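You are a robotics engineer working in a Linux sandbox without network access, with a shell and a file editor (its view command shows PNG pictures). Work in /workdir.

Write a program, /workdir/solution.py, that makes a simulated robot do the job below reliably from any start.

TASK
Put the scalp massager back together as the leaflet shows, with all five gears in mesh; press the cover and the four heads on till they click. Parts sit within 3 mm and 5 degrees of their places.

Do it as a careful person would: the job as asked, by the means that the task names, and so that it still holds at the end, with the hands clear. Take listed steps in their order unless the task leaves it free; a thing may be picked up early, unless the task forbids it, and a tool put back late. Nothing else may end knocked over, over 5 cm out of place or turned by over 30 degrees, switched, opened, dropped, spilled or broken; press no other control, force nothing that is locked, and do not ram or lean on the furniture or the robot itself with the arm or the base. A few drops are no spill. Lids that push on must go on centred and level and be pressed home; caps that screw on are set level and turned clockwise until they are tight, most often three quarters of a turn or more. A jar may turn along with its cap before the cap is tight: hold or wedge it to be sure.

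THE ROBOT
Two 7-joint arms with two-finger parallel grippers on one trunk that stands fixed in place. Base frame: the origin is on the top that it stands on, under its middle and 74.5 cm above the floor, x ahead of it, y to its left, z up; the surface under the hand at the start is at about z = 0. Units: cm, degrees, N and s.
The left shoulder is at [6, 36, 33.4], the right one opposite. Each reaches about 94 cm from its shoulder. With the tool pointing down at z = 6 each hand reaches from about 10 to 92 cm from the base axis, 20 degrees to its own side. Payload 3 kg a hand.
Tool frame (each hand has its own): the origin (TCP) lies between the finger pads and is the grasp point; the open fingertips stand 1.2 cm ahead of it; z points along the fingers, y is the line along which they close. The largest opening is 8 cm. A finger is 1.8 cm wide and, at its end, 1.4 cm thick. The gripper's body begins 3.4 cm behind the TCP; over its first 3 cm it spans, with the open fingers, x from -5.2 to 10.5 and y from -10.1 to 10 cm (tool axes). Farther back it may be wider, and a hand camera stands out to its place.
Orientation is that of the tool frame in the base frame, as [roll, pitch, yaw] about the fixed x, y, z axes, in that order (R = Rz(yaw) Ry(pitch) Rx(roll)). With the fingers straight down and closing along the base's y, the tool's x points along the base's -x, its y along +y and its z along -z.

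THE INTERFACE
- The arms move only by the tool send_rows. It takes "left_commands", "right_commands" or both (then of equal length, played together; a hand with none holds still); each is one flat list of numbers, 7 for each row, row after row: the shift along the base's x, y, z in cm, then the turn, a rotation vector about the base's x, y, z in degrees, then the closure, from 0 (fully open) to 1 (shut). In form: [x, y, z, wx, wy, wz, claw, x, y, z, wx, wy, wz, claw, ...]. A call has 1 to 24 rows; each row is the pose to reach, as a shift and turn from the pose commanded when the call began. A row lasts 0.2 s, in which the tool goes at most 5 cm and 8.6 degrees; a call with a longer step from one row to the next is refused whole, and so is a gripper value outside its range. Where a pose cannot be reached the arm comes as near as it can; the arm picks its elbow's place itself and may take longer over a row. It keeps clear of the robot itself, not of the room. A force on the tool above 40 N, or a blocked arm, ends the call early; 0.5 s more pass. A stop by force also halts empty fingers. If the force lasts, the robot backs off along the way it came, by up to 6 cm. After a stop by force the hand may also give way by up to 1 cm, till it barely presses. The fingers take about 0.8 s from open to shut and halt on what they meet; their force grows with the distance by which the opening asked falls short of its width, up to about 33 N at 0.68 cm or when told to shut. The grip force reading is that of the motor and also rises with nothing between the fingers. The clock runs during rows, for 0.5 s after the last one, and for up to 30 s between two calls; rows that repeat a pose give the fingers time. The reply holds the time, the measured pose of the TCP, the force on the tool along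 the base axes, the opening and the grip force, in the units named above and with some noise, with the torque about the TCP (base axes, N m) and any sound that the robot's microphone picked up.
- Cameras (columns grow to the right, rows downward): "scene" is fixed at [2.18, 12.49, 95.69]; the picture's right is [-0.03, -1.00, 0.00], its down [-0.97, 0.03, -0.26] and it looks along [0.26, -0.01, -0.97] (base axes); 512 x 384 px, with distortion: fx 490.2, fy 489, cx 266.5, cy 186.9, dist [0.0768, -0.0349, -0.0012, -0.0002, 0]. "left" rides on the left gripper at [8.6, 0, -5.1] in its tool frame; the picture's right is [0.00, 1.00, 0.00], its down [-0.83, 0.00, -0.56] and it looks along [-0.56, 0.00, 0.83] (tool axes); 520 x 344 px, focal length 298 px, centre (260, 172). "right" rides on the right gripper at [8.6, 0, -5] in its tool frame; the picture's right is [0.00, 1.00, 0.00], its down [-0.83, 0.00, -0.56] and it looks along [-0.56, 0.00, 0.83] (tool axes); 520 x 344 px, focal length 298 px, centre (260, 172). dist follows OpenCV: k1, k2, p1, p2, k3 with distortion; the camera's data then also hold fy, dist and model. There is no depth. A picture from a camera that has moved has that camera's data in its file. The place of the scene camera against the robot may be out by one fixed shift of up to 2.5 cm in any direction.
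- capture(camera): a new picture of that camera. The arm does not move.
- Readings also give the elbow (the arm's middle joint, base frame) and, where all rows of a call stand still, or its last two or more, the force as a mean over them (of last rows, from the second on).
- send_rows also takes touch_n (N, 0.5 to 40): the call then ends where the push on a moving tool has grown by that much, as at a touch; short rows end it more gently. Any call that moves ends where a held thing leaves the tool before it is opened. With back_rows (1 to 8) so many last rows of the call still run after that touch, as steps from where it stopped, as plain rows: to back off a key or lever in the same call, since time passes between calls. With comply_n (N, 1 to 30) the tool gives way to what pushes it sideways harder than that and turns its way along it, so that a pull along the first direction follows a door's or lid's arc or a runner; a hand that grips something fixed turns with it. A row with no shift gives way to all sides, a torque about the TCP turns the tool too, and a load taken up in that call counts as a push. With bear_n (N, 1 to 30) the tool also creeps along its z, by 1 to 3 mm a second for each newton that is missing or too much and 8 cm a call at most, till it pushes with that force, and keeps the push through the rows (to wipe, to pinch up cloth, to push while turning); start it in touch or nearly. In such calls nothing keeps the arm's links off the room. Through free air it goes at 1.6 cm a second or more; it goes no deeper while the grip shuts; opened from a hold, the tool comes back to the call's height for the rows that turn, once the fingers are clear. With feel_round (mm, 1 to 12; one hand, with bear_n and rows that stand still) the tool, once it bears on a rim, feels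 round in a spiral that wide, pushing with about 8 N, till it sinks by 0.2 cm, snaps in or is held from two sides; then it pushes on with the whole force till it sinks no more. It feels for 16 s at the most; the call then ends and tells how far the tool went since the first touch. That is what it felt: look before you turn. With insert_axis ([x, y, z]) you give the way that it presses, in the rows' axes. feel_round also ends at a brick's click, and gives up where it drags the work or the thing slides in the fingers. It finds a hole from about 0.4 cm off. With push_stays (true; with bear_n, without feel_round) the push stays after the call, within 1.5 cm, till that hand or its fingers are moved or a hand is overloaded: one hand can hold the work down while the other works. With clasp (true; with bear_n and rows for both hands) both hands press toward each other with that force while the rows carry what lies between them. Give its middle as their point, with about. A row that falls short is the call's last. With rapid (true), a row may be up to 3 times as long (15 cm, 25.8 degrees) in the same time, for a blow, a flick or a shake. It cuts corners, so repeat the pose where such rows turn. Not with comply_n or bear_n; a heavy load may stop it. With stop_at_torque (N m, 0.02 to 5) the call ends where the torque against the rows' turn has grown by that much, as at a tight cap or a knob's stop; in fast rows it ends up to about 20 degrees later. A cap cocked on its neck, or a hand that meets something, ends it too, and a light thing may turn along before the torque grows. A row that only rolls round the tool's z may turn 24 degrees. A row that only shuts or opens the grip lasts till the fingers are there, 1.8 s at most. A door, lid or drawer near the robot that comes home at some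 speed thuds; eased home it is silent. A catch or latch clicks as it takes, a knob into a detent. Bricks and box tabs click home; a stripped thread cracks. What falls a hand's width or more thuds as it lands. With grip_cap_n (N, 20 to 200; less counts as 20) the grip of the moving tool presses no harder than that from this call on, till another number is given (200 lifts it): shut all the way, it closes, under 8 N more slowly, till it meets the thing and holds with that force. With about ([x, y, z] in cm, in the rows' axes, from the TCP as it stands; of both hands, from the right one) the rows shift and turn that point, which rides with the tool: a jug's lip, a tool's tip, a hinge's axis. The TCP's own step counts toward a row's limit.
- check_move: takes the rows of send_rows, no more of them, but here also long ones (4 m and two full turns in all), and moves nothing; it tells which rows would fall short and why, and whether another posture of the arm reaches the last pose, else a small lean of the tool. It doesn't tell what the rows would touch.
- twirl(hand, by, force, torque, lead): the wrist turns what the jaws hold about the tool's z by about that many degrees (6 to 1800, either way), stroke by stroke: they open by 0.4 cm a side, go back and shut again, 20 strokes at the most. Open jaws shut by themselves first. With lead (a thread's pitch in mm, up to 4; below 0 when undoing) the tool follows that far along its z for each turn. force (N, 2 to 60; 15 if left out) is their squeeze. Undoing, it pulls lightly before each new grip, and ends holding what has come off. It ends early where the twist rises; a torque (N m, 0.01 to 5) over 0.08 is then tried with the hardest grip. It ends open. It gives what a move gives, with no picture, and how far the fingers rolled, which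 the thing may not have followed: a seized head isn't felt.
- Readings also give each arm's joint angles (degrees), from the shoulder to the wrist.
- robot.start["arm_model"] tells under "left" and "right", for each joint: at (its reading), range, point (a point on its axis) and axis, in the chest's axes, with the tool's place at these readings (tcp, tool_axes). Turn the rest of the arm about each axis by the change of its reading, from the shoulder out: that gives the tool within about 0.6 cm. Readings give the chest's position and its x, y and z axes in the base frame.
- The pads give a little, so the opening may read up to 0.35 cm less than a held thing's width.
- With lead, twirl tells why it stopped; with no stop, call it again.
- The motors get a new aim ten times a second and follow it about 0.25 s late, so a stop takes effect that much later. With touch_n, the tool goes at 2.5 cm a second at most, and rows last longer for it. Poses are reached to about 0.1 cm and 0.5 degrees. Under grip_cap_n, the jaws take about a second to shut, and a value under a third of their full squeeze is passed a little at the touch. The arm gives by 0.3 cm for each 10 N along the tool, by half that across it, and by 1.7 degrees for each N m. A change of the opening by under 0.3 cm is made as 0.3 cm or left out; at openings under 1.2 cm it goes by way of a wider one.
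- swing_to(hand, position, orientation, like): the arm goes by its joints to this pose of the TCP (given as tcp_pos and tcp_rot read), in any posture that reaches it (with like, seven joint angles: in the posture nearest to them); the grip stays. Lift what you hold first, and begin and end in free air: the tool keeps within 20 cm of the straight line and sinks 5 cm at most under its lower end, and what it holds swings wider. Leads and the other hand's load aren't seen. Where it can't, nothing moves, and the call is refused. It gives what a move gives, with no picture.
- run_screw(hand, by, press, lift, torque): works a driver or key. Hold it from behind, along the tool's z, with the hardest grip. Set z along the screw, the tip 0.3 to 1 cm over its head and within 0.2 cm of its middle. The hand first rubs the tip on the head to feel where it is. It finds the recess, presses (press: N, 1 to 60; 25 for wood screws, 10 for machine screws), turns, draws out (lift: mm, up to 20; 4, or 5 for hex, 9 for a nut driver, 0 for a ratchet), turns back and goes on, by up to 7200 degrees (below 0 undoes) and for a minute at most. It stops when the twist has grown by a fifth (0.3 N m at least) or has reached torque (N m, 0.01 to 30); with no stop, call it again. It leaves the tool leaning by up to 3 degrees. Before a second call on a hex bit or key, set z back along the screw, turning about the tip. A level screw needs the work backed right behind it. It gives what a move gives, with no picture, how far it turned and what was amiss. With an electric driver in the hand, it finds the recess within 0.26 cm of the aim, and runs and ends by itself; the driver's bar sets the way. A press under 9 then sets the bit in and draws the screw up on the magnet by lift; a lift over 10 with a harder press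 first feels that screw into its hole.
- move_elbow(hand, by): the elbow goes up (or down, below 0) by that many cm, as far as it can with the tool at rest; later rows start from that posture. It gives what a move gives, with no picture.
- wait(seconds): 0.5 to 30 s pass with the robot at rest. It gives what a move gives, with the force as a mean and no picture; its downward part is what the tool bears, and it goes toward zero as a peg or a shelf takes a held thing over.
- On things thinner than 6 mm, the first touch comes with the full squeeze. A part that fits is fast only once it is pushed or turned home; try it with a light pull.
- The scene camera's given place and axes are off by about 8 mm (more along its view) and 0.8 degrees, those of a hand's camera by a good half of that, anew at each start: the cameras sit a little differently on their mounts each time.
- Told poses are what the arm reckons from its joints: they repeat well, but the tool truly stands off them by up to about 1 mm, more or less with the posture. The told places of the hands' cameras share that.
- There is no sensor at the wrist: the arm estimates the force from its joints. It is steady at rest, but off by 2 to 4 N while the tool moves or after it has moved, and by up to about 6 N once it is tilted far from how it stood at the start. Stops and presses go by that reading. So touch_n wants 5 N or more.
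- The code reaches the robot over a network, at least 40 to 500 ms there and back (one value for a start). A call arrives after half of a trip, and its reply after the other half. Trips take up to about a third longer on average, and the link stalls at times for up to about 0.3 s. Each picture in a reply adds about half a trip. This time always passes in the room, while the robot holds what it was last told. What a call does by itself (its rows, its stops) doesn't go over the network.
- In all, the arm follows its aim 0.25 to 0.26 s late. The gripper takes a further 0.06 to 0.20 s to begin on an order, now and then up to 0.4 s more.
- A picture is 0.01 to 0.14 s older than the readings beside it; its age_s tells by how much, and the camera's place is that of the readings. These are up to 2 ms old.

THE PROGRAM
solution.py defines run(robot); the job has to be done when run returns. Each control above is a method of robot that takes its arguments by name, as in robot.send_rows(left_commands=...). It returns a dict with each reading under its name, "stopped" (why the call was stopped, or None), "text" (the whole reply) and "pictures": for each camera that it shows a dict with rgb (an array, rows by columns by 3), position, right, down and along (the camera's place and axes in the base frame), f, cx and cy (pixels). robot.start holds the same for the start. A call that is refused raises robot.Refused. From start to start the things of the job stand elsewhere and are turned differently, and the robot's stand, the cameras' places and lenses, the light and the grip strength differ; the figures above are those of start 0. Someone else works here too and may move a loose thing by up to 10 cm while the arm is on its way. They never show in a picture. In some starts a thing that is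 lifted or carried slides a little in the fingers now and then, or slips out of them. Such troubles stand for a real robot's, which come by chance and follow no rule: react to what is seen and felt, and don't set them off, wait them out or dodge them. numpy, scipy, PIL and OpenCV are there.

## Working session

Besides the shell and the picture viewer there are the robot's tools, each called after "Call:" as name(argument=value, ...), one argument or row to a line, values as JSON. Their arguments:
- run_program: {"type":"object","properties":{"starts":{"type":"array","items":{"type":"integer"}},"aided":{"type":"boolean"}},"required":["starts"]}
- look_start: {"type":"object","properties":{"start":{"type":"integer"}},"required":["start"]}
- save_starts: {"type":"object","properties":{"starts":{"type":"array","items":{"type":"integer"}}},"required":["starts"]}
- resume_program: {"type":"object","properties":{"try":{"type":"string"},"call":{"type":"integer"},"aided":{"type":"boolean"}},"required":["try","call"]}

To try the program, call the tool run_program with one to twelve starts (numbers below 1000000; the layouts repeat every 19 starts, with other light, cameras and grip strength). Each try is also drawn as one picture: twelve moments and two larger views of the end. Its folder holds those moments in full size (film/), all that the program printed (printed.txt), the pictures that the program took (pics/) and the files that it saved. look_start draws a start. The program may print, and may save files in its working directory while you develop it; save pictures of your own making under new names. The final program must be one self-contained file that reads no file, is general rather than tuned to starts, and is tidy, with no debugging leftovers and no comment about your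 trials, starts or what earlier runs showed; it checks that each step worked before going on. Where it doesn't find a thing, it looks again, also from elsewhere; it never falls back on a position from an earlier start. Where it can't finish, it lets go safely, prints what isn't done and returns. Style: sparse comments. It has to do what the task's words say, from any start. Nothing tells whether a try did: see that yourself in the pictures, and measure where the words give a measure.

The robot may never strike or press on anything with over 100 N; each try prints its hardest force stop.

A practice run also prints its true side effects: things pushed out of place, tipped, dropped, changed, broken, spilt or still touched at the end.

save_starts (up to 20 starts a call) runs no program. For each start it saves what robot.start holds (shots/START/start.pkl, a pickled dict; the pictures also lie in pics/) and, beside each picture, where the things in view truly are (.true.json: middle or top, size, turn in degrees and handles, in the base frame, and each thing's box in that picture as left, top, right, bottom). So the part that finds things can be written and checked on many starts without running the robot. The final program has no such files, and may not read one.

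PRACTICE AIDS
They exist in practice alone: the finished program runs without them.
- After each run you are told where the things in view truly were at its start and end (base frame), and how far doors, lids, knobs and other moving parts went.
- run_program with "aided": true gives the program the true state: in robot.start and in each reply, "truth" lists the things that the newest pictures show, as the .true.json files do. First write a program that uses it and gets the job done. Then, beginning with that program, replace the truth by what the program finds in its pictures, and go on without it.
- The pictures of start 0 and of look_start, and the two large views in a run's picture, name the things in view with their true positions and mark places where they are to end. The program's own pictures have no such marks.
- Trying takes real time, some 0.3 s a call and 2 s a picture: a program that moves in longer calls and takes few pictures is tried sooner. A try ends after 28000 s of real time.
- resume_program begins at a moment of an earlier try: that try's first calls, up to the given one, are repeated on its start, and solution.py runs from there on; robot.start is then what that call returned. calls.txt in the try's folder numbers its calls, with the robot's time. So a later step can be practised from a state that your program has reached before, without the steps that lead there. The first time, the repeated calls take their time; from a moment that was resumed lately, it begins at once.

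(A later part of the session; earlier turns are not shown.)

```bash
cd /workdir && sed -n 420,740p job.py
```

```text
    def plan(self, kind, seat):
        """A part, a grasp, and whether the part can go from there straight to its seat."""
        bench = self.bench
        parts = [T for k, T in bench.loose if k is kind]
        parts.sort(key=lambda T: (standing(T), -round(T[2, 3]), distance(T, bench.housing)))
        in_the_way = [T for T in parts if norm(T[:2, 3] - bench.housing[:2, 3]) < 5.5]
        for part in in_the_way or parts:
            obstacles = bench.obstacles(part)
            floor = min(BOARD, apply(part, kind.shape.points)[:, 2].min() + 0.2) - 0.12
            for hand in self.hands if standing(part) else []:
                if grasp := self.choose(hand, self.direct_grasps(hand, kind, part, seat), obstacles, 0.08, floor):
                    return part, grasp, True
            demands = [*product(self.hands, ((kind.topples, 0.25), (180, 0.08))), (self.hands[0], (180, -0.3))]
            for hand, (most_tilt, least_gap) in demands:
                if grasp := self.choose(hand, any_grasps(kind, part, most_tilt), obstacles, least_gap, floor):
                    return part, grasp, False
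        raise Setback(f"neither hand can get at a {kind.name}" if parts else f"no {kind.name} is to be seen")

    def fetch(self, kind, part, grasp, direct):
        hand, bench = self.hand, self.bench
        if hand.correction is None:
            self.calibrate()
        log(kind.name, hand.side, vec(part), direct)  #DBG
        tool, blockers = grasp.tool, bench.known(part)
        bench.loose = [(k, T) for k, T in bench.loose if T is not part]
        bench.doubted.append(part)
        self.failed.append(tool)
        hand.closure = 1 - grasp.opening / 8
        hand.travel(standoff(tool))
        slack = LEVEL if standing(part) else (0.1, 0.1, 0.1, 2, 2, 10)
        for span, back in ((1.0, 2.6), (0.5, 0)):
            view = hand.look()
            if view.shows(kind.shape, part, blockers):
                found, score = view.locate(kind.shape, part, span, kind.period, blockers, slack)
                log('   found', vec(found), round(score, 2), 'moved', vec(inv(part) @ found))  #DBG
                if score < kind.match:
                    raise Setback(f"the {kind.name} is not where it was")
                tool = swing(part[:3, 2], found[:3, 2], found[:3, 3]) @ pose(*(found - part)[:3, 3]) @ tool
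                part = found
            lag = np.zeros(3) if back else (hand.aim - view.tool)[:3, 3]
            if not hand.move(pose(*lag) @ tool @ pose(z=-back), 0.5, touch_n=8) and (direct or back):
                raise Setback(f"the fingers met something on their way to the {kind.name}")
        before = hand.tool
        hand.grip(0)
        log('   grip', hand.width, 'for', grasp.width)  #DBG
        under, over = (0.37, 0.15) if direct else (1.3, 0.5)
        if not max(grasp.width - under, 0.3) < hand.width < grasp.width + over:
            hand.grip(grasp.opening)
            hand.move(standoff(hand.aim))
            raise Setback(f"the fingers did not close on the {kind.name}")
        bench.doubted = [T for T in bench.doubted if distance(T, part) > 4]
        self.failed.pop()
        offset = inv(before) @ part
        hand.kind = kind
        hand.held = DOWN @ pose(-offset[0, 3], 0, -offset[2, 3], yaw_of(DOWN @ offset)) if direct else offset
        if direct and (view := hand.look()).shows(kind.shape, part, blockers):
            self.sight_held(view)

    # ---- putting it aside

    def free_spots(self, kind):
        bench = self.bench
        spots = np.array(bench.spots)
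        spots = np.unique(((spots[:, None] + spots) / 2).reshape(-1, 2).round(), axis=0)
        away = norm(spots - bench.housing[:2, 3], axis=1) - kind.radius
        things = [(BODY, bench.housing), *bench.loose]
        room = np.min([norm(spots - T[:2, 3], axis=1) - k.radius for k, T in things], axis=0)
        merit = np.minimum(room - kind.radius, 5) - 0.3 * np.abs(away - 15) - 2 * np.maximum(10.5 - away, 0)
        best = []
        for spot in spots[np.argsort(-merit)]:
            if len(best) < 4 and all(norm(spot - other) > 3 for other in best):
                best.append(spot)
        return best

    def can_retake(self, part, obstacles):
        """Whether a part that is let go like this stands up, or falls so that it can be stood up next time."""
        kind = self.hand.kind
        if tilt_of(part) < kind.topples:
            return True
        fallen = pose(yaw=azimuth_of(part)) @ pitched(kind.lying)
        fallen = pose(*part[:2, 3]) @ on_board(kind, fallen) @ fallen
        square = (grasp for grasp in any_grasps(kind, fallen, kind.topples) if abs(grasp.tool[2, 1]) < 0.05)
        return self.choose(self.hand, square, obstacles, 0.6, tries=3) is not None

    def rest(self, opening):
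        """A tool pose that has the held part on a free spot, as upright as the hand allows."""
        hand, bench, kind = self.hand, self.bench, self.hand.kind
        obstacles, spots = bench.obstacles(), self.free_spots(kind)
        plain = on_board(kind, DOWN @ hand.held) @ DOWN
        tools = [(tilt_of(tool @ hand.held), tool) for tool in releases(kind, hand.held, opening)]
        tools.sort(key=lambda way: way[0] if way[0] < kind.topples + 5 else 180 + abs(way[0] - kind.lying))
        stands = any(tilt < kind.topples for tilt, _ in tools)
        best = hand.yaw(hand.aim) if stands else -200 * hand.sign - azimuth_of(DOWN @ hand.held)
        yaws = sorted(-hand.sign * np.arange(0, 211, 30), key=lambda yaw: abs(wrap(yaw - best)))
        for (_, tool), spot, yaw in product(tools, spots, yaws):
            tool = pose(*spot, 0, yaw) @ tool
            if (bench.clearance(tool, opening, obstacles) > 0.3 and hand.reaches(standoff(tool), tool)
                    and self.can_retake(tool @ hand.held, obstacles)):
                return tool
        return pose(*spots[0], 0, yaws[0]) @ plain

    def set_down(self):
        hand = self.hand
        if hand.aim[2, 3] < TRAVEL - 1:
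            hand.move(standoff(hand.aim), 1.0)
        opening = wide_open(hand.kind, hand.held, hand.width)
        tool = self.rest(opening)
        part = tool @ hand.held
        log('   set down', vec(part), 'tilt', round(tilt_of(part)), 'lean', round(lean_of(tool)), 'yaw', round(hand.yaw(tool)), 'w', hand.width)  #DBG
        hand.travel(standoff(tool))
        if hand.move(tool @ pose(z=-1.5), 0.5, touch_n=10):
            hand.move(tool, 0.3, touch_n=6)
        hand.grip(opening)
        hand.move(standoff(hand.aim), 1.0)
        self.trouble = part
        if tilt_of(part) > 30:
            self.bench.doubted.append(pose(*part[:2, 3], BOARD))

    # ---- fitting it

    def over_seat(self, seat, height):
        """The tool's pose that has the held part that high over the seat."""
        hand = self.hand
        target = pose(z=height) @ self.bench.housing @ seat
        stance = self.stance(hand, hand.kind, seat)
        off = stance + np.clip(hand.yaw(hand.aim) - stance, -3, 3) - yaw_of(target @ inv(hand.held) @ DOWN)
        return target @ pose(yaw=off - wrap(off, hand.kind.period)) @ inv(hand.held)

    def hover(self, seat, height, tolerance):
        """Lines the held part up over its seat by sight; gives the tool's true pose there."""
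        hand = self.hand
        lag = np.zeros(3)
        for _ in range(4):
            hand.go(pose(*lag) @ self.over_seat(seat, height), 2.5)
            view = hand.look()
            self.sight_held(view)
            if not self.bench.track_housing(view, [(hand.kind.shape, view.tool @ hand.held)]):
                raise Setback("the housing is not where it was")
            tool, goal = view.tool, self.over_seat(seat, height)
            gap = self.bench.clearance(self.over_seat(seat, 0), hand.width + 0.6, self.bench.obstacles())
            log('   hover', round(height, 1), 'off', vec(pose(*-goal[:3, 3]) @ tool @ inv(goal) @ pose(*goal[:3, 3])), 'gap', round(gap, 2))  #DBG
            if gap < -0.3 or lean_of(goal) > 12:
                raise Setback(f"the {hand.kind.name} has turned too far in the fingers")
            if distance(goal, tool) < tolerance and angle_between(goal, tool) < 8 * tolerance:
                return tool
            lag = (hand.aim - tool)[:3, 3]
        raise Setback(f"the {hand.kind.name} could not be lined up")

    def wiggle(self, radius):
        """Circles under a light push, so that a part that stands on an edge finds its way."""
        hand = self.hand
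        twist = 0 if hand.kind is PRONGS else 1.5 if hand.kind is TOP else 6
        hand.send([pose(*radius * np.sin(np.pi * t) * heading(900 * t)[:2], -0.3)
                   @ hand.aim @ pose(yaw=twist * np.sin(4 * np.pi * t)) for t in np.linspace(0, 1, 22)], pushing=True)

    def lower(self, kind, seat):
        """Brings the held part down over its pin or pegs, as far as it goes without force."""
        hand = self.hand
        tool = self.hover(seat, kind.sighting, 0.25)
        goal = self.over_seat(seat, 0)
        home = hand.tool[2, 3] + goal[2, 3] - tool[2, 3]
        hand.go(pose(*(hand.aim - tool)[:3, 3]) @ pose(z=kind.entry + 0.2) @ goal, 0.5)
        for radius in (0.12, 0.2, 0.3, 0):
            hand.move(pose(z=home - 0.4 - hand.aim[2, 3]) @ hand.aim, 0.15, touch_n=6, pushing=True)
            log('   down', round(hand.tool[2, 3] - home, 2))  #DBG
            if hand.snapped or hand.tool[2, 3] - home < kind.catch + 0.22:
                return
            if radius:
                self.wiggle(radius)
        raise Setback(f"the {kind.name} does not go down")

    def square_on(self, seat):
        """Whether the held part is still turned as its seat is."""
        hand = self.hand
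        view = hand.look()
        self.sight_held(view)
        log('   square', vec(inv(self.bench.housing @ seat) @ view.tool @ hand.held))  #DBG
        return abs(wrap(yaw_of(inv(self.bench.housing @ seat) @ view.tool @ hand.held), hand.kind.period)) < 3

    def press(self):
        hand = self.hand
        rest = hand.force
        for _ in range(25):
            push = hand.force - rest
            if hand.snapped or push[2] > 33:
                break
            hand.send([pose(*np.clip(0.01 * push[:2], -0.06, 0.06), -0.16) @ hand.aim] * 3, pushing=True)
        log('   press', push.round(1), hand.snapped, hand.tool[:3, 3].round(2))  #DBG
        if not hand.snapped:
            raise Setback(f"the {hand.kind.name} did not click")
        if push[2] < 30:
            hand.send([pose(z=-0.15) @ hand.aim] * 3, pushing=True)

    def insert(self, step):
        hand, bench = self.hand, self.bench
        kind, seat = step[0], bench.seat(*step)
        hand.snapped = False
        for _ in range(3):
            hand.rise(self.over_seat(seat, kind.height + 2)[2, 3])
            self.hover(seat, kind.height + 2, 0.6)
            self.lower(kind, seat)
            if kind is not PRONGS or hand.snapped or self.square_on(seat):
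                break
        if kind.catch:
            self.press()
            bench.fitted[step] = seat
        hand.kind = None
        hand.move(pose(*(hand.tool - hand.aim)[:3, 3]) @ hand.aim, pushing=True)
        hand.grip(kind.width + 0.6)
        hand.rise(TRAVEL)
        view = hand.look()
        if not bench.track_housing(view, [] if kind.catch else [(kind.shape, bench.housing @ seat)]):
            raise Setback("the housing is not where it was")
        if not bench.sits([view], step) and not kind.catch:
            raise Setback(f"the {kind.name} does not sit on its pin")

    def straighten(self, step):
        """Turns a clicked head back to its place; the gears' play allows for that."""
        hand, bench = self.hand, self.bench
        kind, seat, turn = step[0], bench.seat(*step), bench.askew(step)
        tool = upright(apply(bench.housing @ seat, kind.grasp * UP), self.stance(hand, kind, seat) + turn / 2)
        hand.closure = 1 - (kind.width + 0.7) / 8
        hand.travel(standoff(tool))
        view = hand.look()
        before = bench.housing
        if not bench.track_housing(view):
            raise Setback("the housing is not where it was")
        hand.go(pose(*(hand.aim - view.tool)[:3, 3]) @ bench.housing @ inv(before) @ tool, 0.5, touch_n=8)
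        hand.grip(0)
        log('   straighten', step[1], round(turn, 1), hand.width, hand.force)  #DBG
        hand.move(hand.aim @ pose(yaw=turn), pushing=True)
        hand.grip(kind.width + 0.6)
        hand.rise(TRAVEL)
        bench.fitted[step] = seat

    # ---- the whole

    def advance(self):
        """Fits the next part, or only puts it where it can be taken well; tells which."""
        bench = self.bench
        step = bench.todo[0]
        kind = step[0]
        if kind is TOP and any(k is TOP and standing(T) for k, T in bench.loose):
            if self.check_gears(self.circle(bench.housing)):
                raise Setback("a gear has left its pin")
        part, grasp, direct = self.plan(kind, bench.seat(*step))
        self.fetch(kind, part, grasp, direct)
        if direct:
            self.insert(step)
        else:
            self.set_down()
        return direct

    def empty_the_hand(self):
        if self.hand.kind:
            self.regain_housing()
            self.set_down()

    def assemble(self):
        bench = self.bench
        known, fruitless, most = False, 0, 0
        while bench.todo and fruitless < 10:
            try:
                if not known:
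                    self.empty_the_hand()
                    self.survey()
                known = self.advance()
            except (Setback, self.hand.robot.Refused) as setback:
                print(f"Trying again: {setback}.")
                known, self.trouble = False, self.hand.tool
            fruitless = 0 if len(bench.fitted) > most else fruitless + 1
            most = max(most, len(bench.fitted))

    def inspect(self):
        """Turns back heads that stand askew; gives the clicked parts that are not seen in place."""
        bench = self.bench
        out = clicked = [step for step in STEPS if step[0].catch]
        for tries_left in (3, 2, 1, 0):
            try:
                out = bench.unseated(self.circle(bench.housing), clicked)
                askew = [step for step in clicked if step[0] is PRONGS and abs(bench.askew(step)) > 2.5]
                if not askew or not tries_left:
                    break
                for step in askew:
                    self.straighten(step)
            except Setback as setback:
                print(f"Trying again: {setback}.")
                self.regain_housing()
        return out

    def withdraw(self):
        """Lowers what is still held till it touches, lets go and stands clear."""
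        hand = self.hand
        if hand.kind:
            hand.kind = None
            hand.move(pose(z=BOARD - hand.aim[2, 3]) @ hand.aim, 0.5, touch_n=6)
            hand.grip(hand.width + 1)
        hand.visit(upright([24, 10, 34], 0))

    def finish(self):
        """Gives the steps that are not done."""
        undone = self.bench.todo
        try:
            self.empty_the_hand()
            undone = undone or self.inspect()
        except (Setback, self.hand.robot.Refused) as setback:
            print(f"Stopped: {setback}.")
        self.withdraw()
        return undone


def run(robot):
    job = Job(robot)
    job.clear_the_view()
    job.assemble()
    undone = job.finish()
    print("Not in place: " + ", ".join(kind.name for kind, _ in undone) if undone else "The massager is assembled.")
```

```bash
cd /workdir && cat hand.py; cat dbg.py; cat shove.py
```

```text
# ---------------------------------------------------------------- arms

class Setback(Exception):
    """A step that went wrong and may be tried again."""


class Hand:
    def __init__(self, robot, side):
        self.robot, self.side = robot, side
        self.sign = 1 if side == "left" else -1
        self.reading = robot.start
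        self.mount = inv(self.tool) @ told_pose(robot.start["pictures"][side])
        self.correction = None
        self.aim = self.tool
        self.closure = 0.0
        self.kind = None      # what it holds
        self.held = None      # the pose of that in the tool's frame
        self.snapped = False

    def get(self, name):
        return self.reading[f"{self.side}_{name}"]

    @property
    def tool(self):
        T = pose(*self.get("tcp_pos"))
        T[:3, :3] = Rotation.from_euler("xyz", self.get("tcp_rot"), degrees=True).as_matrix()
        return T

    @property
    def width(self):
        return self.get("gripper_width")

    @property
    def force(self):
        return np.array(self.get("contact_force"), float)

    def yaw(self, T):
        """The yaw of a tool pose, counted within the wrist's range."""
        return wrap(yaw_of(T @ DOWN) + 105 * self.sign) - 105 * self.sign

    def turns_to(self, T):
        return -35 < -self.sign * self.yaw(T) < 230

    def command(self, rows):
        return {f"{self.side}_commands": [float(v) for row in rows for v in (*row, self.closure)]}

    def line(self, start, goal, shares):
        """Poses between two, turning the way that the wrist can."""
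        yaws = [self.yaw(T) for T in (start, goal)]
        ends = [[*T[:3, 3], a, *turn_of(pose(yaw=-a) @ T @ DOWN)] for a, T in zip(yaws, (start, goal))]
        return [pose(*x[:4]) @ rigid([0, 0, 0], x[4:]) @ DOWN for x in np.stack([1 - shares, shares], 1) @ ends]

    def route(self, goal):
        """Poses to pass on the way to the goal: the hand travels high and upright."""
        height = TRAVEL + (self.kind.radius if self.kind else 0)
        high = [pose(z=max(0, height + 0.08 * lean_of(T) - T[2, 3])) @ T for T in (self.aim, goal)]
        stops = [upright(T[:3, 3], self.yaw(T)) if lean_of(T) > 20 else T for T in high]
        return [T for T in stops if not any(np.allclose(T, end, atol=0.3) for end in (self.aim, goal))] + [goal]

    def reaches(self, goal, *further):
        stops = [self.aim, *self.route(goal), *further]
        rows = []
        for T in (T for leg in zip(stops, stops[1:]) for T in self.line(*leg, np.arange(1, 4) / 3)):
            turn = turn_of(T @ inv(self.aim))
            ways = turn, turn - 360 * turn / (norm(turn) + 1e-9)
            swept = (self.yaw(T) - self.yaw(self.aim)) * UP
            rows.append((*(T[:3, 3] - self.aim[:3, 3]), *min(ways, key=lambda way: norm(way - swept))))
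        return "short" not in self.robot.check_move(**self.command(rows))["text"]

    def send(self, poses, pushing=False, **options):
        """Runs the poses as rows; tells whether it came to the last one."""
        rows = [(*(T[:3, 3] - self.aim[:3, 3]), *turn_of(T @ inv(self.aim))) for T in poses]
        self.reading = self.robot.send_rows(**self.command(rows), **options)
        self.snapped |= any(sound in str(self.reading.get("heard")) for sound in ("snap", "click"))
        astray = "out of reach" in self.reading["text"] or (not pushing and distance(self.tool, poses[-1]) > 0.5)
        done = not (self.reading["stopped"] or astray)
        self.aim = poses[-1] if done else self.tool
        log_send(self, poses, options, done)  #DBG
        if self.kind and self.width < 0.25:
            name, self.kind = self.kind.name, None
            raise Setback(f"the {name} slipped out of the fingers")
        return done

    def move(self, goal, speed=3.0, **options):
        """Straight to the pose, easing in and out; speed in cm per row."""
        fine = self.line(self.aim, goal, np.array([0, 0.01]))
        rows = 100 * max(distance(*fine) / speed, angle_between(*fine) / 7.5)
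        weights = np.ones(int(np.ceil(rows)) + 1)
        weights[[0, -1]] = 0.5
        poses = self.line(self.aim, goal, np.append(np.cumsum(weights) / weights.sum(), 1))
        return all(self.send(call, **options) for call in np.array_split(np.array(poses), (len(poses) + 23) // 24))

    def go(self, goal, speed=3.0, **options):
        if not self.move(goal, speed, **options):
            raise Setback(f"the {self.side} hand was held up on its way")

    def rise(self, z):
        for _ in range(3):
            if self.tool[2, 3] < z - 0.5:
                self.move(pose(z=z - self.aim[2, 3]) @ self.aim, 2.0)

    def travel(self, goal):
        self.rise(TRAVEL)
        for T in self.route(goal):
            self.go(T)

    def visit(self, goal):
        """Goes to the pose if it can, and tells whether it did."""
        self.rise(TRAVEL)
        return self.reaches(goal) and all(self.move(T) for T in self.route(goal))

    def swing_to(self, goal):
        """Gets the arm out of a posture from which no straight way leads on."""
        angles = Rotation.from_matrix(goal[:3, :3]).as_euler("xyz", degrees=True)
        self.reading = self.robot.swing_to(hand=self.side, position=goal[:3, 3].tolist(), orientation=angles.tolist(),
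                                           like=list(self.robot.start[f"{self.side}_joint angles"]))
        self.aim = self.tool

    def grip(self, width):
        self.kind = None
        self.closure = 1 - width / 8
        self.send([self.aim] * 3, pushing=True)

    def look(self):
        picture = self.robot.capture(camera=self.side)["pictures"][self.side]
        view = View(picture, np.eye(4) if self.correction is None else self.correction)
        view.tool = view.told @ inv(self.mount)
        view.blockers = [(Shape(fingers(self.width)), view.tool)]
        log_view(self, view)  #DBG
        return view




import pickle, sys
np.set_printoptions(suppress=True, linewidth=220, precision=2)
_log = open('log.txt', 'w'); _n = [0, 0]
def vec(T): return np.round(np.r_[T[:3, 3], turn_of(T)], 2)
def log(*a):
    _print(*a, file=_log); _log.flush()
_print = print
def print(*a):
    _print(*a); log('!!!', *a)
def log_send(h, poses, options, done):
    odd = [l[:130] for l in h.reading['text'].split('\n') if l.startswith(('heard', 'stopped')) or 'out of reach' in l]
    odd = [l for l in odd if 'as much as was asked' not in l]
    if odd or (not done and 'pushing' not in options and 'touch_n' not in options) or (not done and options.get('touch_n') == 8):
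        log('   >', h.side, h.reading['clock'], 'at', h.tool[:3, 3], 'for', poses[-1][:3, 3], 'w', h.width, odd)
def log_view(h, v):
    _n[0] += 1; tag = sys._getframe(2).f_code.co_name
    pickle.dump(dict(rgb=v.rgb, told=v.told, tool=v.tool, C=np.eye(4) if h.correction is None else h.correction, w=h.width,
                     kind=h.kind and h.kind.name, held=h.held), open(f'{_n[0]:03d}_{tag}.pkl', 'wb'))
    v.n = _n[0]
    log(f'  [{_n[0]} {tag} t={h.reading["clock"]}]')
def log_stray(b, views, kind, place):
    pickle.dump(dict(H=b.housing, leaflet=b.leaflet, fitted={STEPS.index(k): v for k, v in b.fitted.items()}, loose=[(k.name, T) for k, T in b.loose], phase=b.phase,
                     views=[v.n for v in views], kind=kind.name, place=place), open(f'stray_{_n[0]:03d}_{len(b.loose)}_{views[0].n}.pkl', 'wb'))
_adv = Job.advance
_s = {}
def advance(self):
    b, h = self.bench, self.hand
    if len(b.fitted) == 1 and not _s:
        _s[0] = 1
        key = round(b.housing[0, 3], 0)
        d = min(SHOVES.items(), key=lambda kv: abs(kv[0] - b.housing[0, 3]))[1]
        grip = b.housing @ upright([-4.92, 0, RIM - 0.2], 90)
        h.closure = 1 - 1.6 / 8
        h.travel(standoff(grip)); h.move(grip, 0.7, touch_n=8); h.grip(0)
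        to = b.housing @ pose(*d[:2], 0, d[2]) @ inv(b.housing) @ grip
        h.move(to, 0.7, pushing=True)
        h.grip(1.6); h.rise(TRAVEL)
        print('SHOVED', d)
    return _adv(self)
Job.advance = advance
```

```bash
cd /workdir && sed -n 1,330p core.py
```

```text
"""Assembles the scalp massager: motor gear, four shaft gears, cover, four heads. Units: cm, degrees, N."""
from dataclasses import dataclass
from functools import cached_property, lru_cache
from itertools import islice, product

import cv2
import numpy as np
from scipy import fft
from scipy.optimize import least_squares
from scipy.spatial import ConvexHull
from scipy.spatial.transform import Rotation

BOARD = 0.95     # top of the work board
RIM = 5.28       # heights over the housing's foot
FLOOR = 3.53
PIN_TIP = 4.64
PITCH = 3.25     # from the middle pin to the others
TRAVEL = 13.0    # the TCP's height on its way
MOST_LEAN = 48   # of the hand
LEVEL = (1, 1, 0, 0, 0, 10)   # freedom of a fit: shifts, then turns
FREE = (0.5, 0.5, 0.5, 10, 10, 10)
UP = np.array([0.0, 0.0, 1.0])
DOWN = np.diag([-1.0, 1.0, -1.0, 1.0])


# ---------------------------------------------------------------- poses

def pose(x=0.0, y=0.0, z=0.0, yaw=0.0):
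    c, s = np.cos(np.radians(yaw)), np.sin(np.radians(yaw))
    return np.array([[c, -s, 0, x], [s, c, 0, y], [0, 0, 1, z], [0, 0, 0, 1]], float)


def rigid(shift, turn):
    T = pose(*shift)
    T[:3, :3] = Rotation.from_rotvec(turn, degrees=True).as_matrix()
    return T


def apply(T, points):
    return points @ T[:3, :3].T + T[:3, 3]


inv = np.linalg.inv
norm = np.linalg.norm


def yaw_of(T):
    return np.degrees(np.arctan2(T[1, 0] - T[0, 1], T[0, 0] + T[1, 1]))


def turn_of(T):
    return Rotation.from_matrix(T[:3, :3]).as_rotvec(degrees=True)


def distance(A, B):
    return norm(A[:3, 3] - B[:3, 3])


def angle_between(A, B):
    return norm(turn_of(A @ inv(B)))


def tilt_of(T):
    return np.degrees(np.arccos(np.clip(T[2, 2], -1, 1)))


def azimuth_of(T):
    return np.degrees(np.arctan2(T[1, 2], T[0, 2]))


def lean_of(tool):
    return tilt_of(tool @ DOWN)


def wrap(angle, period=360):
    return (angle + period / 2) % period - period / 2


def unit(vector):
    return vector / norm(vector)


def swing(a, b, pivot=np.zeros(3)):
    """The shortest turn about the pivot that takes direction a to b."""
    axis = np.cross(a, b)
    return rigid(pivot, axis / (norm(axis) + 1e-12) * np.degrees(np.arctan2(norm(axis), np.dot(a, b)))) @ pose(*-pivot)


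def heading(yaw):
    return pose(yaw=yaw)[:3, 0]


def pitched(angle):
    return rigid([0, 0, 0], [0, angle, 0])


def upright(position, yaw, lean=0):
    """Tool pose with the fingers down and the camera looking along yaw; a lean raises the camera's side."""
    return pose(*position, yaw) @ pitched(lean) @ DOWN


# ---------------------------------------------------------------- shapes

class Solid:
    """A convex body that knows its outline and what it hides."""

    def __init__(self, points):
        hull = ConvexHull(points)
        faces = hull.equations
        self.planes = np.unique(faces.round(6), axis=0)
        edges = np.array([(corners[k - 1], corners[k - 2], i, j)
                          for i, (corners, beside) in enumerate(zip(hull.simplices, hull.neighbors))
                          for k, j in enumerate(beside) if i < j])
        self.ends = points[edges[:, :2]]
        self.faces = faces[edges[:, 2:]]
        self.sharp = (self.faces[:, 0, :3] * self.faces[:, 1, :3]).sum(1) < 0.2
        self.middle = points.mean(0)
        self.radius = norm(points - self.middle, axis=1).max()

    def outline(self, eye):
        front = self.faces @ np.append(eye, 1) > 0
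        return self.ends[(front[:, 0] != front[:, 1]) | (front.all(1) & self.sharp)]

    def hides(self, points, eye, grow):
        rays = points - eye
        near = norm(np.cross(rays, self.middle - eye), axis=1) < (self.radius + 0.5) * norm(rays, axis=1)
        a = points[near] @ self.planes[:, :3].T + self.planes[:, 3] - grow
        b = self.planes @ np.append(eye, 1) - grow
        t = a / (a - b + 1e-12)
        enter = np.where((a > 0) & (b <= 0), t, 0).max(1)
        leave = np.where((a <= 0) & (b > 0), t, 1).min(1)
        near[near] = (enter < leave) & ~((a > 0) & (b > 0)).any(1)
        return near


class Shape:
    """Convex bodies together with closed lines drawn on them."""

    def __init__(self, clouds, loops=()):
        self.clouds, self.loops = list(clouds), list(loops)
        self.solids = [Solid(c) for c in self.clouds]

    @cached_property
    def points(self):
        """Points all over its edges."""
        ends = np.vstack([solid.ends for solid in self.solids])
        points = np.vstack([ends[:, 0], ends[:, 1], ends.mean(1)])
        return points[np.unique((points / 0.25).round(), axis=0, return_index=True)[1]]

    def hides(self, points, eye, grow):
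        hidden = np.zeros(len(points), bool)
        for solid in self.solids:
            hidden[~hidden] = solid.hides(points[~hidden], eye, grow)
        return hidden

    def gap(self, points):
        """How far the nearest point keeps from it; below zero inside."""
        return min((points @ s.planes[:, :3].T + s.planes[:, 3]).max(1).min(initial=9) for s in self.solids)

    def contour(self, eye, spacing):
        ends = np.vstack([s.outline(eye) for s in self.solids]
                         + [np.stack([p, np.roll(p, -1, 0)], 1) for p in self.loops])
        along = ends[:, 1] - ends[:, 0]
        length = norm(along, axis=1)
        total = np.cumsum(length)
        at = np.arange(spacing / 2, total[-1], spacing)
        i = np.searchsorted(total, at)
        tangents = along[i] / length[i, None]
        points = ends[i, 1] - tangents * (total[i] - at)[:, None]
        seen = ~self.hides(points, eye, -0.01)
        return points[seen], tangents[seen]


def ring(radius, z, x=0.0, y=0.0, n=32, power=2):
    t = np.arange(n) * 2 * np.pi / n
    r = radius / (np.abs(np.cos(t)) ** power + np.abs(np.sin(t)) ** power) ** (1 / power)
    return np.stack([x + r * np.cos(t), y + r * np.sin(t), np.full(n, float(z))], 1)


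def lathe(profile, **where):
    return np.vstack([ring(r, z, **where) for r, z in profile])


def around(points, n):
    return [apply(pose(yaw=360 * k / n), np.array(points, float)) for k in range(n)]


def box(xs, ys, zs):
    return np.array([[x, y, z] for x in xs for y in ys for z in zs], float)


CORNER = PITCH / np.sqrt(2)
TOOTH = np.vstack([box([x], [-w, w], [0.16, 0.49]) for x, w in ((1.2, 0.2), (1.55, 0.16), (1.8, 0.07))]
                  + [box([1.2, 1.7], [0], [0.03, 0.62])])
WHEEL = [lathe([(1.35, 0), (1.35, 0.65)])] + around(TOOTH, 12)
STEM = [lathe([(0.65, 0.65), (0.65, 2.32), (0.57, 2.4)]), lathe([(0.4, 2.4), (0.4, 3.33), (0.28, 3.45)])]
PRONG = lathe([(0.41, 1.4), (0.325, 2.49), (0.28, 2.69), (0.163, 2.836), (0.03, 2.89)], x=0.8, n=20)
PLATE = np.vstack(around([[2.575, 2.575, z] + 2.5 * heading(a) for a in range(0, 91, 18) for z in (0, 0.32)], 4))
SHELL = lathe([(4.5, 0), (4.93, 0.65), (5.2, 5.18), (5.1, RIM)], n=80, power=4)
MOUTH = ring(4.7, RIM + 0.001, n=80, power=4)

MOTOR_GEAR = Shape(WHEEL + [lathe([(0.7, 0.65), (0.7, 1.55), (0.62, 1.63)])])
SHAFT_GEAR = Shape(WHEEL + STEM)
HEAD = Shape([lathe([(1.26, 0), (1.306, 0.05), (1.26, 1.4)])] + around(PRONG, 4))
COVER = Shape([PLATE, lathe([(0.94, 0.32), (0.94, 1.68), (0.82, 1.8)])], around(ring(0.75, 0.325, CORNER, CORNER), 4))
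LID = Shape([c + [0, 0, RIM] for c in COVER.clouds], [c + [0, 0, RIM] for c in COVER.loops])
HOUSING = Shape([SHELL], [MOUTH])
CLOSED = Shape([SHELL, *LID.clouds], LID.loops)
OPENING = Shape([], [MOUTH])
WALLS = [np.vstack([ring(r, z, n=24, power=4)[[k - 1, k]] for r in (4.7, 5.2) for z in (0, RIM)]) for k in range(24)]
HOLLOW = Shape([*WALLS, lathe([(4.9, 0), (4.9, FLOOR - 0.25)], n=24, power=4)])

SIDES = lathe([(5, 2), (5.1, 3), (5.15, 4), (5.2, 5.2), (4.7, RIM), (4.7, 4.4)], n=96, power=4)
DECK = box(np.linspace(-4.2, 4.2, 22), np.linspace(-4.2, 4.2, 22), [0])
PINS = np.vstack([ring(0.3, PIN_TIP, n=6), *around(ring(0.3, PIN_TIP, CORNER, CORNER, 6), 4)])

PALM = [box([-3, 3], [-10, 10], [-3.4, -12]), box([-5.2, 10.5], [-2.5, 2.5], [-3.4, -12])]
WRIST = lathe([(7, -12), (7, -20), (7, -30)], n=8)


def fingers(width):
    half = width / 2
    tip = box([-0.9, 0.9], [half, half + 1.4], [-0.8, 1.2])
    root = np.vstack([box([-0.9, 0.9], [half + 0.5, half + 1.4], [-0.8]),
                      box([-1.1, 1.1], [half + 1.2, half + 2.8], [-3.4])])
    return around(tip, 2) + around(root, 2)


@lru_cache
def gripper(width):
    return Shape(fingers(width) + PALM)


@dataclass(frozen=True, eq=False)
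class Kind:
    name: str
    shape: Shape
    colour: str
    match: float        # least score of a sighting
    period: float       # its symmetry about its axis
    radius: float
    height: float
    holds: tuple = ()   # heights on its axis where the fingers can take it, with its width there
    grasp: float = 0    # height of the TCP over its foot when it is taken to be fitted
    entry: float = 0    # how far over its seat it meets its pin or peg
    sighting: float = 0  # how far over its seat it is lined up by sight
    catch: float = 0    # how far over its seat its catch begins
    topples: float = 90  # let go with more tilt than this, it falls over
    lying: float = 90   # its tilt then

    @property
    def width(self):
        return self.holds[0][1]


BODY = Kind("housing", HOUSING, "teal", 0.5, 90, 6.0, RIM)
MOTOR = Kind("motor gear", MOTOR_GEAR, "yellow", 0.22, 30, 1.8, 1.63, ((1.3, 1.4), (0.33, 3.6)),
             grasp=2.03, entry=1.11, sighting=1.5, topples=75, lying=136)
SHAFT = Kind("shaft gear", SHAFT_GEAR, "white", 0.22, 30, 1.8, 3.45, ((1.75, 1.3), (2.3, 1.3), (3.3, 0.8), (0.33, 3.6)),
             grasp=2.55, entry=1.11, sighting=1.5, topples=63, lying=116.5)
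TOP = Kind("cover", COVER, "white", 0.55, 90, 6.0, 1.8, ((1.4, 1.88),), grasp=1.72, entry=1.72, sighting=3.8, catch=0.2)
PRONGS = Kind("head", HEAD, "pink", 0.35, 90, 1.35, 2.89, ((0.9, 2.62), (1.5, 2.62), (2.3, 2.35)),
              grasp=1.6, entry=1.07, sighting=1.5, catch=0.6, topples=43)


# ---------------------------------------------------------------- pictures

def sample(image, uv, method=cv2.INTER_LINEAR):
    uv = uv.astype(np.float32)
    return cv2.remap(image, uv[..., 0], uv[..., 1], method, borderMode=cv2.BORDER_CONSTANT)


def doubled(normals):
    """Directions with their angles doubled, so that opposite ones are alike."""
    return np.stack([normals[:, 0] ** 2 - normals[:, 1] ** 2, 2 * normals[:, 0] * normals[:, 1]], 1)


def told_pose(picture):
    T = pose(*picture["position"])
    T[:3, :3] = Rotation.from_matrix(np.array([picture[k] for k in ("right", "down", "along")]).T).as_matrix()
    return T


class View:
    """One picture with its camera; finds known shapes in it by their edges."""

    def __init__(self, picture, correction=np.eye(4)):
        self.rgb = np.ascontiguousarray(picture["rgb"], np.uint8)
        self.told = told_pose(picture)
        self.correct(correction)
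        self.focal = np.array([picture["f"], picture.get("fy") or picture["f"]])
        self.centre = np.array([picture["cx"], picture["cy"]]) - 0.5
        dist = picture.get("dist")
        self.dist = None if dist is None else np.array(dist, float)
        self.blockers = []
        self.light = cv2.GaussianBlur((self.rgb.astype(np.float32) / 255) ** 2.2, (0, 0), 0.7)
        level = cv2.GaussianBlur(self.light, (0, 0), 2.5)
        level = level + level.mean(2, keepdims=True) + 0.03
        gx, gy = (cv2.Sobel(self.light, -1, *d, ksize=1) / level for d in ((1, 0), (0, 1)))
        tensor = np.dstack([(gx * gx - gy * gy).sum(2), (2 * gx * gy).sum(2), (gx * gx + gy * gy).sum(2)])
        tensor = cv2.GaussianBlur(tensor, (0, 0), 0.7)
        self.grain = tensor[..., :2] / (tensor[..., 2:] + 0.005 + 2 * np.median(tensor[..., 2]))

    def correct(self, correction):
        self.camera = self.told @ correction
        self.eye = self.camera[:3, 3]

    def project(self, points):
        q = (points - self.eye) @ self.camera[:3, :3]
        xy = q[..., :2] / np.maximum(q[..., 2:], 0.1)
        if self.dist is not None:
            r2 = np.minimum((xy * xy).sum(-1, keepdims=True), 1.0)
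            xy = xy * (1 + r2 * (self.dist[0] + r2 * (self.dist[1] + r2 * self.dist[4])))
        return xy * self.focal + self.centre

    def inside(self, uv, margin=4):
        return ((uv >= margin) & (uv < np.array(self.rgb.shape[1::-1]) - margin)).all(-1)

    def hidden(self, points, blockers=()):
        hidden = np.zeros(len(points), bool)
        for shape, T in [*self.blockers, *blockers]:
            hidden |= shape.hides(apply(inv(T), points), apply(inv(T), self.eye), 0.08)
        return hidden

    def shows(self, shape, T, blockers):
        return self.hidden(apply(T, shape.points), blockers).mean() < 0.6

    def pixel(self, point):
        """Size of a pixel at that point."""
        return max((point - self.eye) @ self.camera[:3, 2], 1.0) / self.focal[0]
```

```bash
cd /workdir && sed -n 330,590p core.py
```

```text
        return max((point - self.eye) @ self.camera[:3, 2], 1.0) / self.focal[0]

    def normals(self, points, tangents):
        along = self.project(points + 0.01 * tangents) - self.project(points)
        length = norm(along, axis=1)
        return along[:, ::-1] * [1, -1] / (length[:, None] + 1e-12), length > 0.3 * np.median(length)

    def contour(self, shape, T, blockers=(), spacing=2.0):
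        """Visible contour points and their normals in the picture; none if too little shows."""
        points, tangents = shape.contour(apply(inv(T), self.eye), spacing * self.pixel(T[:3, 3]))
        points = apply(T, points)
        normals, clear = self.normals(points, tangents @ T[:3, :3].T)
        seen = self.inside(self.project(points)) & ~self.hidden(points, blockers)
        keep = seen & clear & (seen.sum() > max(20, 0.15 * len(seen)))
        return points[keep], normals[keep]

    def agreement(self, points, normals):
        """How well the picture's edges run along the contour: near 0 by chance, 1 at best."""
        return (sample(self.grain, self.project(points)) * doubled(normals)).sum(-1).mean(-1)

    def all_round(self, points, normals):
        """The agreement that holds in every direction: a straight edge of something else gives none."""
        terms = np.insert(doubled(normals), 0, 1, axis=1)
        matches = (sample(self.grain, self.project(points[None]))[0] * terms[:, 1:]).sum(1)
        moments = terms.T @ terms / len(terms) + np.diag([0, 0.02, 0.02])
        level, *bias = np.linalg.solve(moments, matches @ terms / len(terms))
        return level - 0.5 * norm(bias)

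    def search(self, shape, starts, span, blockers=()):
        """The best match among the start poses, each shifted sideways by up to span."""
        best, found = -1.0, starts[0]
        step = max(1.5 * self.pixel(found[:3, 3]), span / 24)
        ticks = np.arange(-int(span / step), int(span / step) + 1) * step
        shifts = box(ticks, ticks, [0])
        for T in starts:
            points, normals = self.contour(shape, T, blockers)
            if len(points):
                few = slice(None, None, 1 + len(points) // 200)
                scores = self.agreement(points[few] + shifts[:, None], normals[few])
                if scores.max() > best:
                    best, found = scores.max(), pose(*shifts[scores.argmax()]) @ T
        return found

    def fresh_grain(self, known, blur):
        """The picture's edges without the outlines of known things."""
        fresh = np.ones(self.rgb.shape[:2], np.float32)
        for shape, T in known:
            points, _ = self.contour(shape, T, [other for other in known if other[1] is not T], 1.0)
            u, v = self.project(points).round().astype(int).T
            fresh[v, u] = 0
        return cv2.GaussianBlur(self.grain * cv2.erode(fresh, np.ones((2, 2)))[..., None], (0, 0), blur)

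    def sweep(self, kind, point, span, known):
        """Rough matches, in any attitude, for a part with its middle within span of the point."""
        step = max(1.0, kind.radius / self.pixel(point) / 26)
        cell = step * self.pixel(point)
        size = fft.next_fast_len(int(2 * (span + 1.4 * kind.radius) / cell) + 8)
        ticks = np.arange(size) - size // 2
        grid, centre = np.dstack(np.meshgrid(ticks, ticks)), self.project(point)
        patch = centre + step * grid
        tint, levels = self.tint(kind)
        allowed = (sample(tint, patch) > levels[0]) & (np.abs(grid).max(2) * cell <= span)
        for T in (T for shape, T in known if shape is kind.shape):
            allowed &= norm(patch - self.project(apply(T, kind.height / 2 * UP)), axis=2) * self.pixel(T[:3, 3]) > 0.8
        if allowed.sum() < 30:
            return []
        spectrum = fft.fft2(sample(self.fresh_grain(known, 0.8 * step), patch).view(np.complex64)[..., 0])
        ray = unit(point - self.eye)
        rolls = [rigid(point, roll * ray) @ pose(*-point) for roll in range(0, 360, 12)]
        places, matches = patch[allowed], []
        for pitch, spin in product(range(6, 180, 12), range(0, kind.period, 15)):
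            T = pose(*point) @ swing(UP, -ray) @ pitched(pitch) @ pose(z=-kind.height / 2, yaw=spin)
            local, tangents = kind.shape.contour(apply(inv(T), self.eye), 2 * cell)
            for R in rolls @ T:
                points = apply(R, local)
                normals, _ = self.normals(points, tangents @ R[:3, :3].T)
                u, v = ((self.project(points) - centre) / step).round().astype(int).T % size
                stencil = np.zeros((size, size), np.complex64)
                stencil[v, u] = (normals @ [1, 1j]) ** 2 / np.sqrt(len(points))
                scores = fft.ifft2(spectrum * fft.fft2(stencil).conj()).real[allowed]
                matches.append((scores.max(), places[scores.argmax()], R))
        matches.sort(key=lambda match: -match[0])
        return [(score, swing(ray, self.ground(uv, 0) - self.eye, self.eye) @ R) for score, uv, R in matches[:30]]

    def edges(self, points, normals, reach):
        """For each point, the nearby edge along its normal and that edge's weight."""
        offsets = np.arange(-reach - 1, reach + 1.01, 0.5)
        uv = self.project(points)
        line = uv[:, None] + offsets[:, None] * normals[:, None]
        aside = (normals[:, ::-1] * [0.8, -0.8])[:, None]
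        profile = sum(sample(self.light, line + k * aside, cv2.INTER_CUBIC) for k in (-1, 0, 1)) / 3
        level = profile.mean(1, keepdims=True)
        slope = norm((profile[:, 2:] - profile[:, :-2]) / (level + level.mean(2, keepdims=True) + 0.03), axis=2)
        a, b, c = slope[:, :-2], slope[:, 1:-1], slope[:, 2:]
        offsets = offsets[2:-2]
        peak = (b >= a) & (b > c)
        pick = np.arange(len(uv)), (peak * b * np.exp(-(offsets / reach) ** 2)).argmax(1)
        a, b, c = a[pick], b[pick], c[pick]
        offset = offsets[pick[1]] + 0.25 * np.clip((a - c) / (a - 2 * b + c - 1e-9), -1, 1)
        return uv + offset[:, None] * normals, peak[pick] * b ** 2 / (b ** 2 + 0.06 ** 2)

    def locate(self, shape, T, span, period=0, blockers=(), slack=LEVEL):
        """Finds a shape near T, turned about its axis by anything within the period."""
        turns = np.arange(-period / 2, period / 2, 5 if period < 90 else 7.5) if period else [0]
        T = self.search(shape, [T @ pose(yaw=a) for a in turns], span, blockers)
        return refine([self], shape, T, slack, blockers)

    def ground(self, uv, z):
        ray = self.camera[:3, :3] @ np.append((uv - self.centre) / self.focal, 1)
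        return self.eye + ray * (z - self.eye[2]) / min(ray[2], -0.05)

    def tint(self, kind):
        """How much each pixel has of the kind's colour, and a range of levels at which to cut that."""
        rgb = cv2.GaussianBlur(self.rgb.astype(np.float32), (0, 0), 1.2)
        h, w = rgb.shape[:2]
        r, g, b = cv2.split(rgb / np.median(rgb[h // 6:-h // 6, w // 6:-w // 6], axis=(0, 1)).astype(np.float32))
        if kind.colour == "white":
            return np.minimum(np.minimum(r, g), b), np.geomspace(0.55, 2.5, 27)
        excess = {"teal": np.minimum(g, b) - r, "yellow": np.minimum(r, g) - b, "pink": r - g - np.maximum(g - b, 0)}
        return excess[kind.colour] / (r + g + b + 0.25), np.arange(0.05, 0.36, 0.025)

    def blobs(self, kind, z):
        """Places where a patch of about the kind's colour and size lies at that height."""
        tint, levels = self.tint(kind)
        found = []
        for level in levels:
            _, _, boxes, _ = cv2.connectedComponentsWithStats((tint > level).astype(np.uint8))
            for left, top, w, h, area in boxes[1:][boxes[1:, 4] > 60]:
                point = self.ground(np.array([left + w / 2, top + h / 2]), z + kind.height / 2)
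                size = np.array([w, h]) * self.pixel(point) / (2 * kind.radius)
                if 0.6 < size.max() < 1.7 and size.min() > 0.3 and area > 0.15 * w * h:
                    found.append(point[:2])
        places = []
        while found:
            near = norm(np.array(found)[:, None] - found, axis=2) < 0.6 * kind.radius
            group = near[near.sum(1).argmax()]
            if group.sum() > 1:
                places.append(np.median(np.array(found)[group], axis=0))
            found = [p for p, taken in zip(found, group) if not taken]
        return places

    def white_wall(self, frame, blockers):
        """Where, going along the frame's x, the surface ends at something white: the leaflet's foot."""
        ahead = np.arange(7, 40, 0.25)
        points = apply(frame, box(ahead, np.linspace(-14, 14, 29), [0]))
        white = sample(self.rgb, self.project(points)[None])[0].min(1)
        white = np.ma.masked_array(white, self.hidden(points, blockers)).reshape(len(ahead), -1)
        level = np.log(np.ma.median(white, axis=1).filled(255) + 20)
        rise = level[4:] - level[:-4]
        return frame @ pose(ahead[np.argmax(rise > min(0.15, 0.8 * rise.max())) + 3])


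def refine(views, shape, start, slack, blockers=(), coarse=1.0):
    """Fits a pose to the edges and scores it. slack: how far it may shift along and turn about its own axes."""
    slack = np.maximum(slack, 1e-4)

    def moved(x):
        return start @ rigid(x[:3], x[3:])

    def contours(x):
        found = [(view, *view.contour(shape, moved(x), blockers)) for view in views]
        return [contour for contour in found if len(contour[1])]

    def misfit(x):
        return np.concatenate([((view.project(apply(moved(x), local)) - targets) * normals).sum(1)
                               for view, local, normals, targets, _ in seen])

    x = np.zeros(6)
    for reach in (3.5 * coarse, 2.5 * coarse, 1.5 * coarse, 1.5):
        seen = [(view, apply(inv(moved(x)), points), normals, *view.edges(points, normals, reach))
                for view, points, normals in contours(x)]
        if not seen:
            return start, 0.0
        weights = np.concatenate([contour[-1] for contour in seen])
        slopes = (np.stack([misfit(x + d) for d in 1e-3 * np.eye(6)], 1) - misfit(x)[:, None]) / 1e-3
        for _ in range(4):
            r = misfit(x)
            w = 0.5 * weights / (1 + (r / (0.3 * reach)) ** 2)
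            x = x - np.linalg.solve(slopes.T * w @ slopes + np.diag(slack ** -2.0), slopes.T @ (w * r) + x / slack ** 2)
    scores = np.array([(view.agreement(points[None], normals)[0], len(points))
                       for view, points, normals in contours(x)])
    return moved(x), float(np.average(scores[:, 0], weights=scores[:, 1])) if len(scores) else 0.0


def resolve(view, views, kind, T, blockers):
    """Takes a rough match in one view to the pose that suits all views; gives that, its score and its weight."""
    shape = kind.shape
    if kind.radius > 3:
        T, _ = refine([view], shape, T, FREE, blockers, coarse=4)
    T, _ = view.locate(shape, T, 0.2, min(kind.period, 30), blockers, FREE)
    shifts = np.arange(-2.5, 2.5, 0.06)[:, None] * unit(T[:3, 3] - view.eye)
    support = np.zeros(len(shifts))
    for other in views:
        points, normals = other.contour(shape, T, blockers)
        if other is not view and len(points):
            support += other.agreement(points + shifts[:, None], normals) * len(points)
    T = pose(*shifts[support.argmax()]) @ T
    for _ in range(2):
        T, _ = refine(views, shape, T, FREE, blockers)
    contours = [(v, *v.contour(shape, T, blockers)) for v in views]
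    shown = sum(len(points) for _, points, _ in contours)
    whole = sum(len(shape.contour(apply(inv(T), v.eye), 2 * v.pixel(T[:3, 3]))[0]) for v in views)
    score = sum(v.all_round(points, normals) * len(points) for v, points, normals in contours if len(points))
    score /= max(shown, whole / 2.2, 1)
    return T, score, score * np.sqrt(shown)


def find_stray(views, kind, tiles, seats, known):
    """A part that lies anyhow in a tile (middle, span) or on a seat, or None. The housing is the first known thing."""
    def possible(T):
        points = apply(T, np.vstack(kind.shape.clouds))
        cores = apply(T, np.array([solid.middle for solid in kind.shape.solids if solid.radius > 0.6]))
        ceiling = 10 if norm(T[:2, 3] - known[0][1][:2, 3]) < 7 + kind.radius else BOARD + 0.5
        return -0.4 < points[:, 2].min() < ceiling and all(
            shape.gap(apply(inv(P), points)) > -0.35 and shape.gap(apply(inv(P), cores)) > 0 for shape, P in known)

    def best(count):
        return list(islice((r for r in sorted(results, key=lambda r: -r[2]) if possible(r[0])), count))

    results = []
    for view in views:
        rough = [match for point, span in tiles if view.inside(view.project(point))
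                 for match in view.sweep(kind, point, span, known)]
        taken = []
        for _, T in sorted(rough, key=lambda match: -match[0]):
            if len(taken) < 10 and all(distance(T, P) > 0.8 or T[:3, 2] @ P[:3, 2] < 0.93 for P in taken):
                taken.append(T)
        results += [resolve(view, views, kind, T, known) for T in taken + seats]
    overturned = pose(z=kind.shape.clouds[0][:, 2].max()) @ DOWN
    for count, change in ((4, pose()), (2, overturned), (2, pose())):
        results += [resolve(view, views, kind, T @ change, known) for T, *_ in best(count) for view in views]
    log('   stray', kind.name, [(vec(T), round(tilt_of(T)), round(score, 2)) for T, score, _ in best(1)], [(round(r[1], 2), round(r[2])) for r in best(12)[::4]])  #DBG
    return next((T for T, score, _ in best(1) if score > kind.match), None)


def calibrate(views, shape, housing):
    """The camera's true place on the hand, from views of the housing from several sides."""
    x = np.array([0, 0, 0, 0, 0, 0, housing[0, 3], housing[1, 3], yaw_of(housing)], float)
    seen = []
    for view, T in views:
        points, normals = view.contour(shape, T, spacing=4)
        seen.append((view, apply(inv(T), points), normals, *view.edges(points, normals, 2.0)))

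    def misfit(x):
        rows = [x[:6] / 0.5]
        for view, local, normals, targets, weights in seen:
            view.correct(rigid(x[:3], x[3:6]))
            uv = view.project(apply(pose(x[6], x[7], housing[2, 3], x[8]), local))
            rows.append(weights * ((uv - targets) * normals).sum(1))
        return np.concatenate(rows)

    for scale in (5.0, 0.5):
        result = least_squares(misfit, x, loss="soft_l1", f_scale=scale)
        x = result.x
    return rigid(x[:3], x[3:6]), pose(x[6], x[7], housing[2, 3], x[8]), np.percentile(np.abs(result.fun), 70)
```

```bash
cd /workdir && ls runs/043* | head -40; ls shots | head -30; cat start0/pics/000_scene.true.json 2>/dev/null | head -60; cat sh2.py
```

```text
runs/043_start133:
001_lookouts.pkl
002_calibrate.pkl
003_calibrate.pkl
004_calibrate.pkl
005_calibrate.pkl
006_fetch.pkl
007_fetch.pkl
008_fetch.pkl
009_hover.pkl
010_hover.pkl
011_insert.pkl
012_fetch.pkl
013_fetch.pkl
014_fetch.pkl
015_hover.pkl
016_lookouts.pkl
017_lookouts.pkl
018_circle.pkl
019_circle.pkl
020_circle.pkl
021_fetch.pkl
022_fetch.pkl
023_fetch.pkl
024_hover.pkl
025_hover.pkl
026_insert.pkl
027_fetch.pkl
028_fetch.pkl
029_fetch.pkl
030_hover.pkl
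031_hover.pkl
032_insert.pkl
033_fetch.pkl
034_fetch.pkl
035_fetch.pkl
036_hover.pkl
037_hover.pkl
038_insert.pkl
039_fetch.pkl
0
1
10
11
12
13
14
15
16
17
18
2
3
4
5
6
7
8
9
import sys,glob,pickle,cv2,numpy as np
cols=int(sys.argv[1]); ims=[]
for a in sys.argv[2:]:
    d,i=a.split(':')
    f=glob.glob(f'runs/{d}/{int(i):03d}_*.pkl')[0]; r=pickle.load(open(f,'rb')); im=np.ascontiguousarray(r['rgb'][::-1,::-1])
    cv2.putText(im,d+' '+f.split('/')[-1],(3,14),0,.5,(255,255,0),1); ims.append(im)
while len(ims)%cols: ims.append(ims[0]*0)
cv2.imwrite('pics/v1.png',np.vstack([np.hstack(ims[i:i+cols]) for i in range(0,len(ims),cols)])[...,::-1])
```

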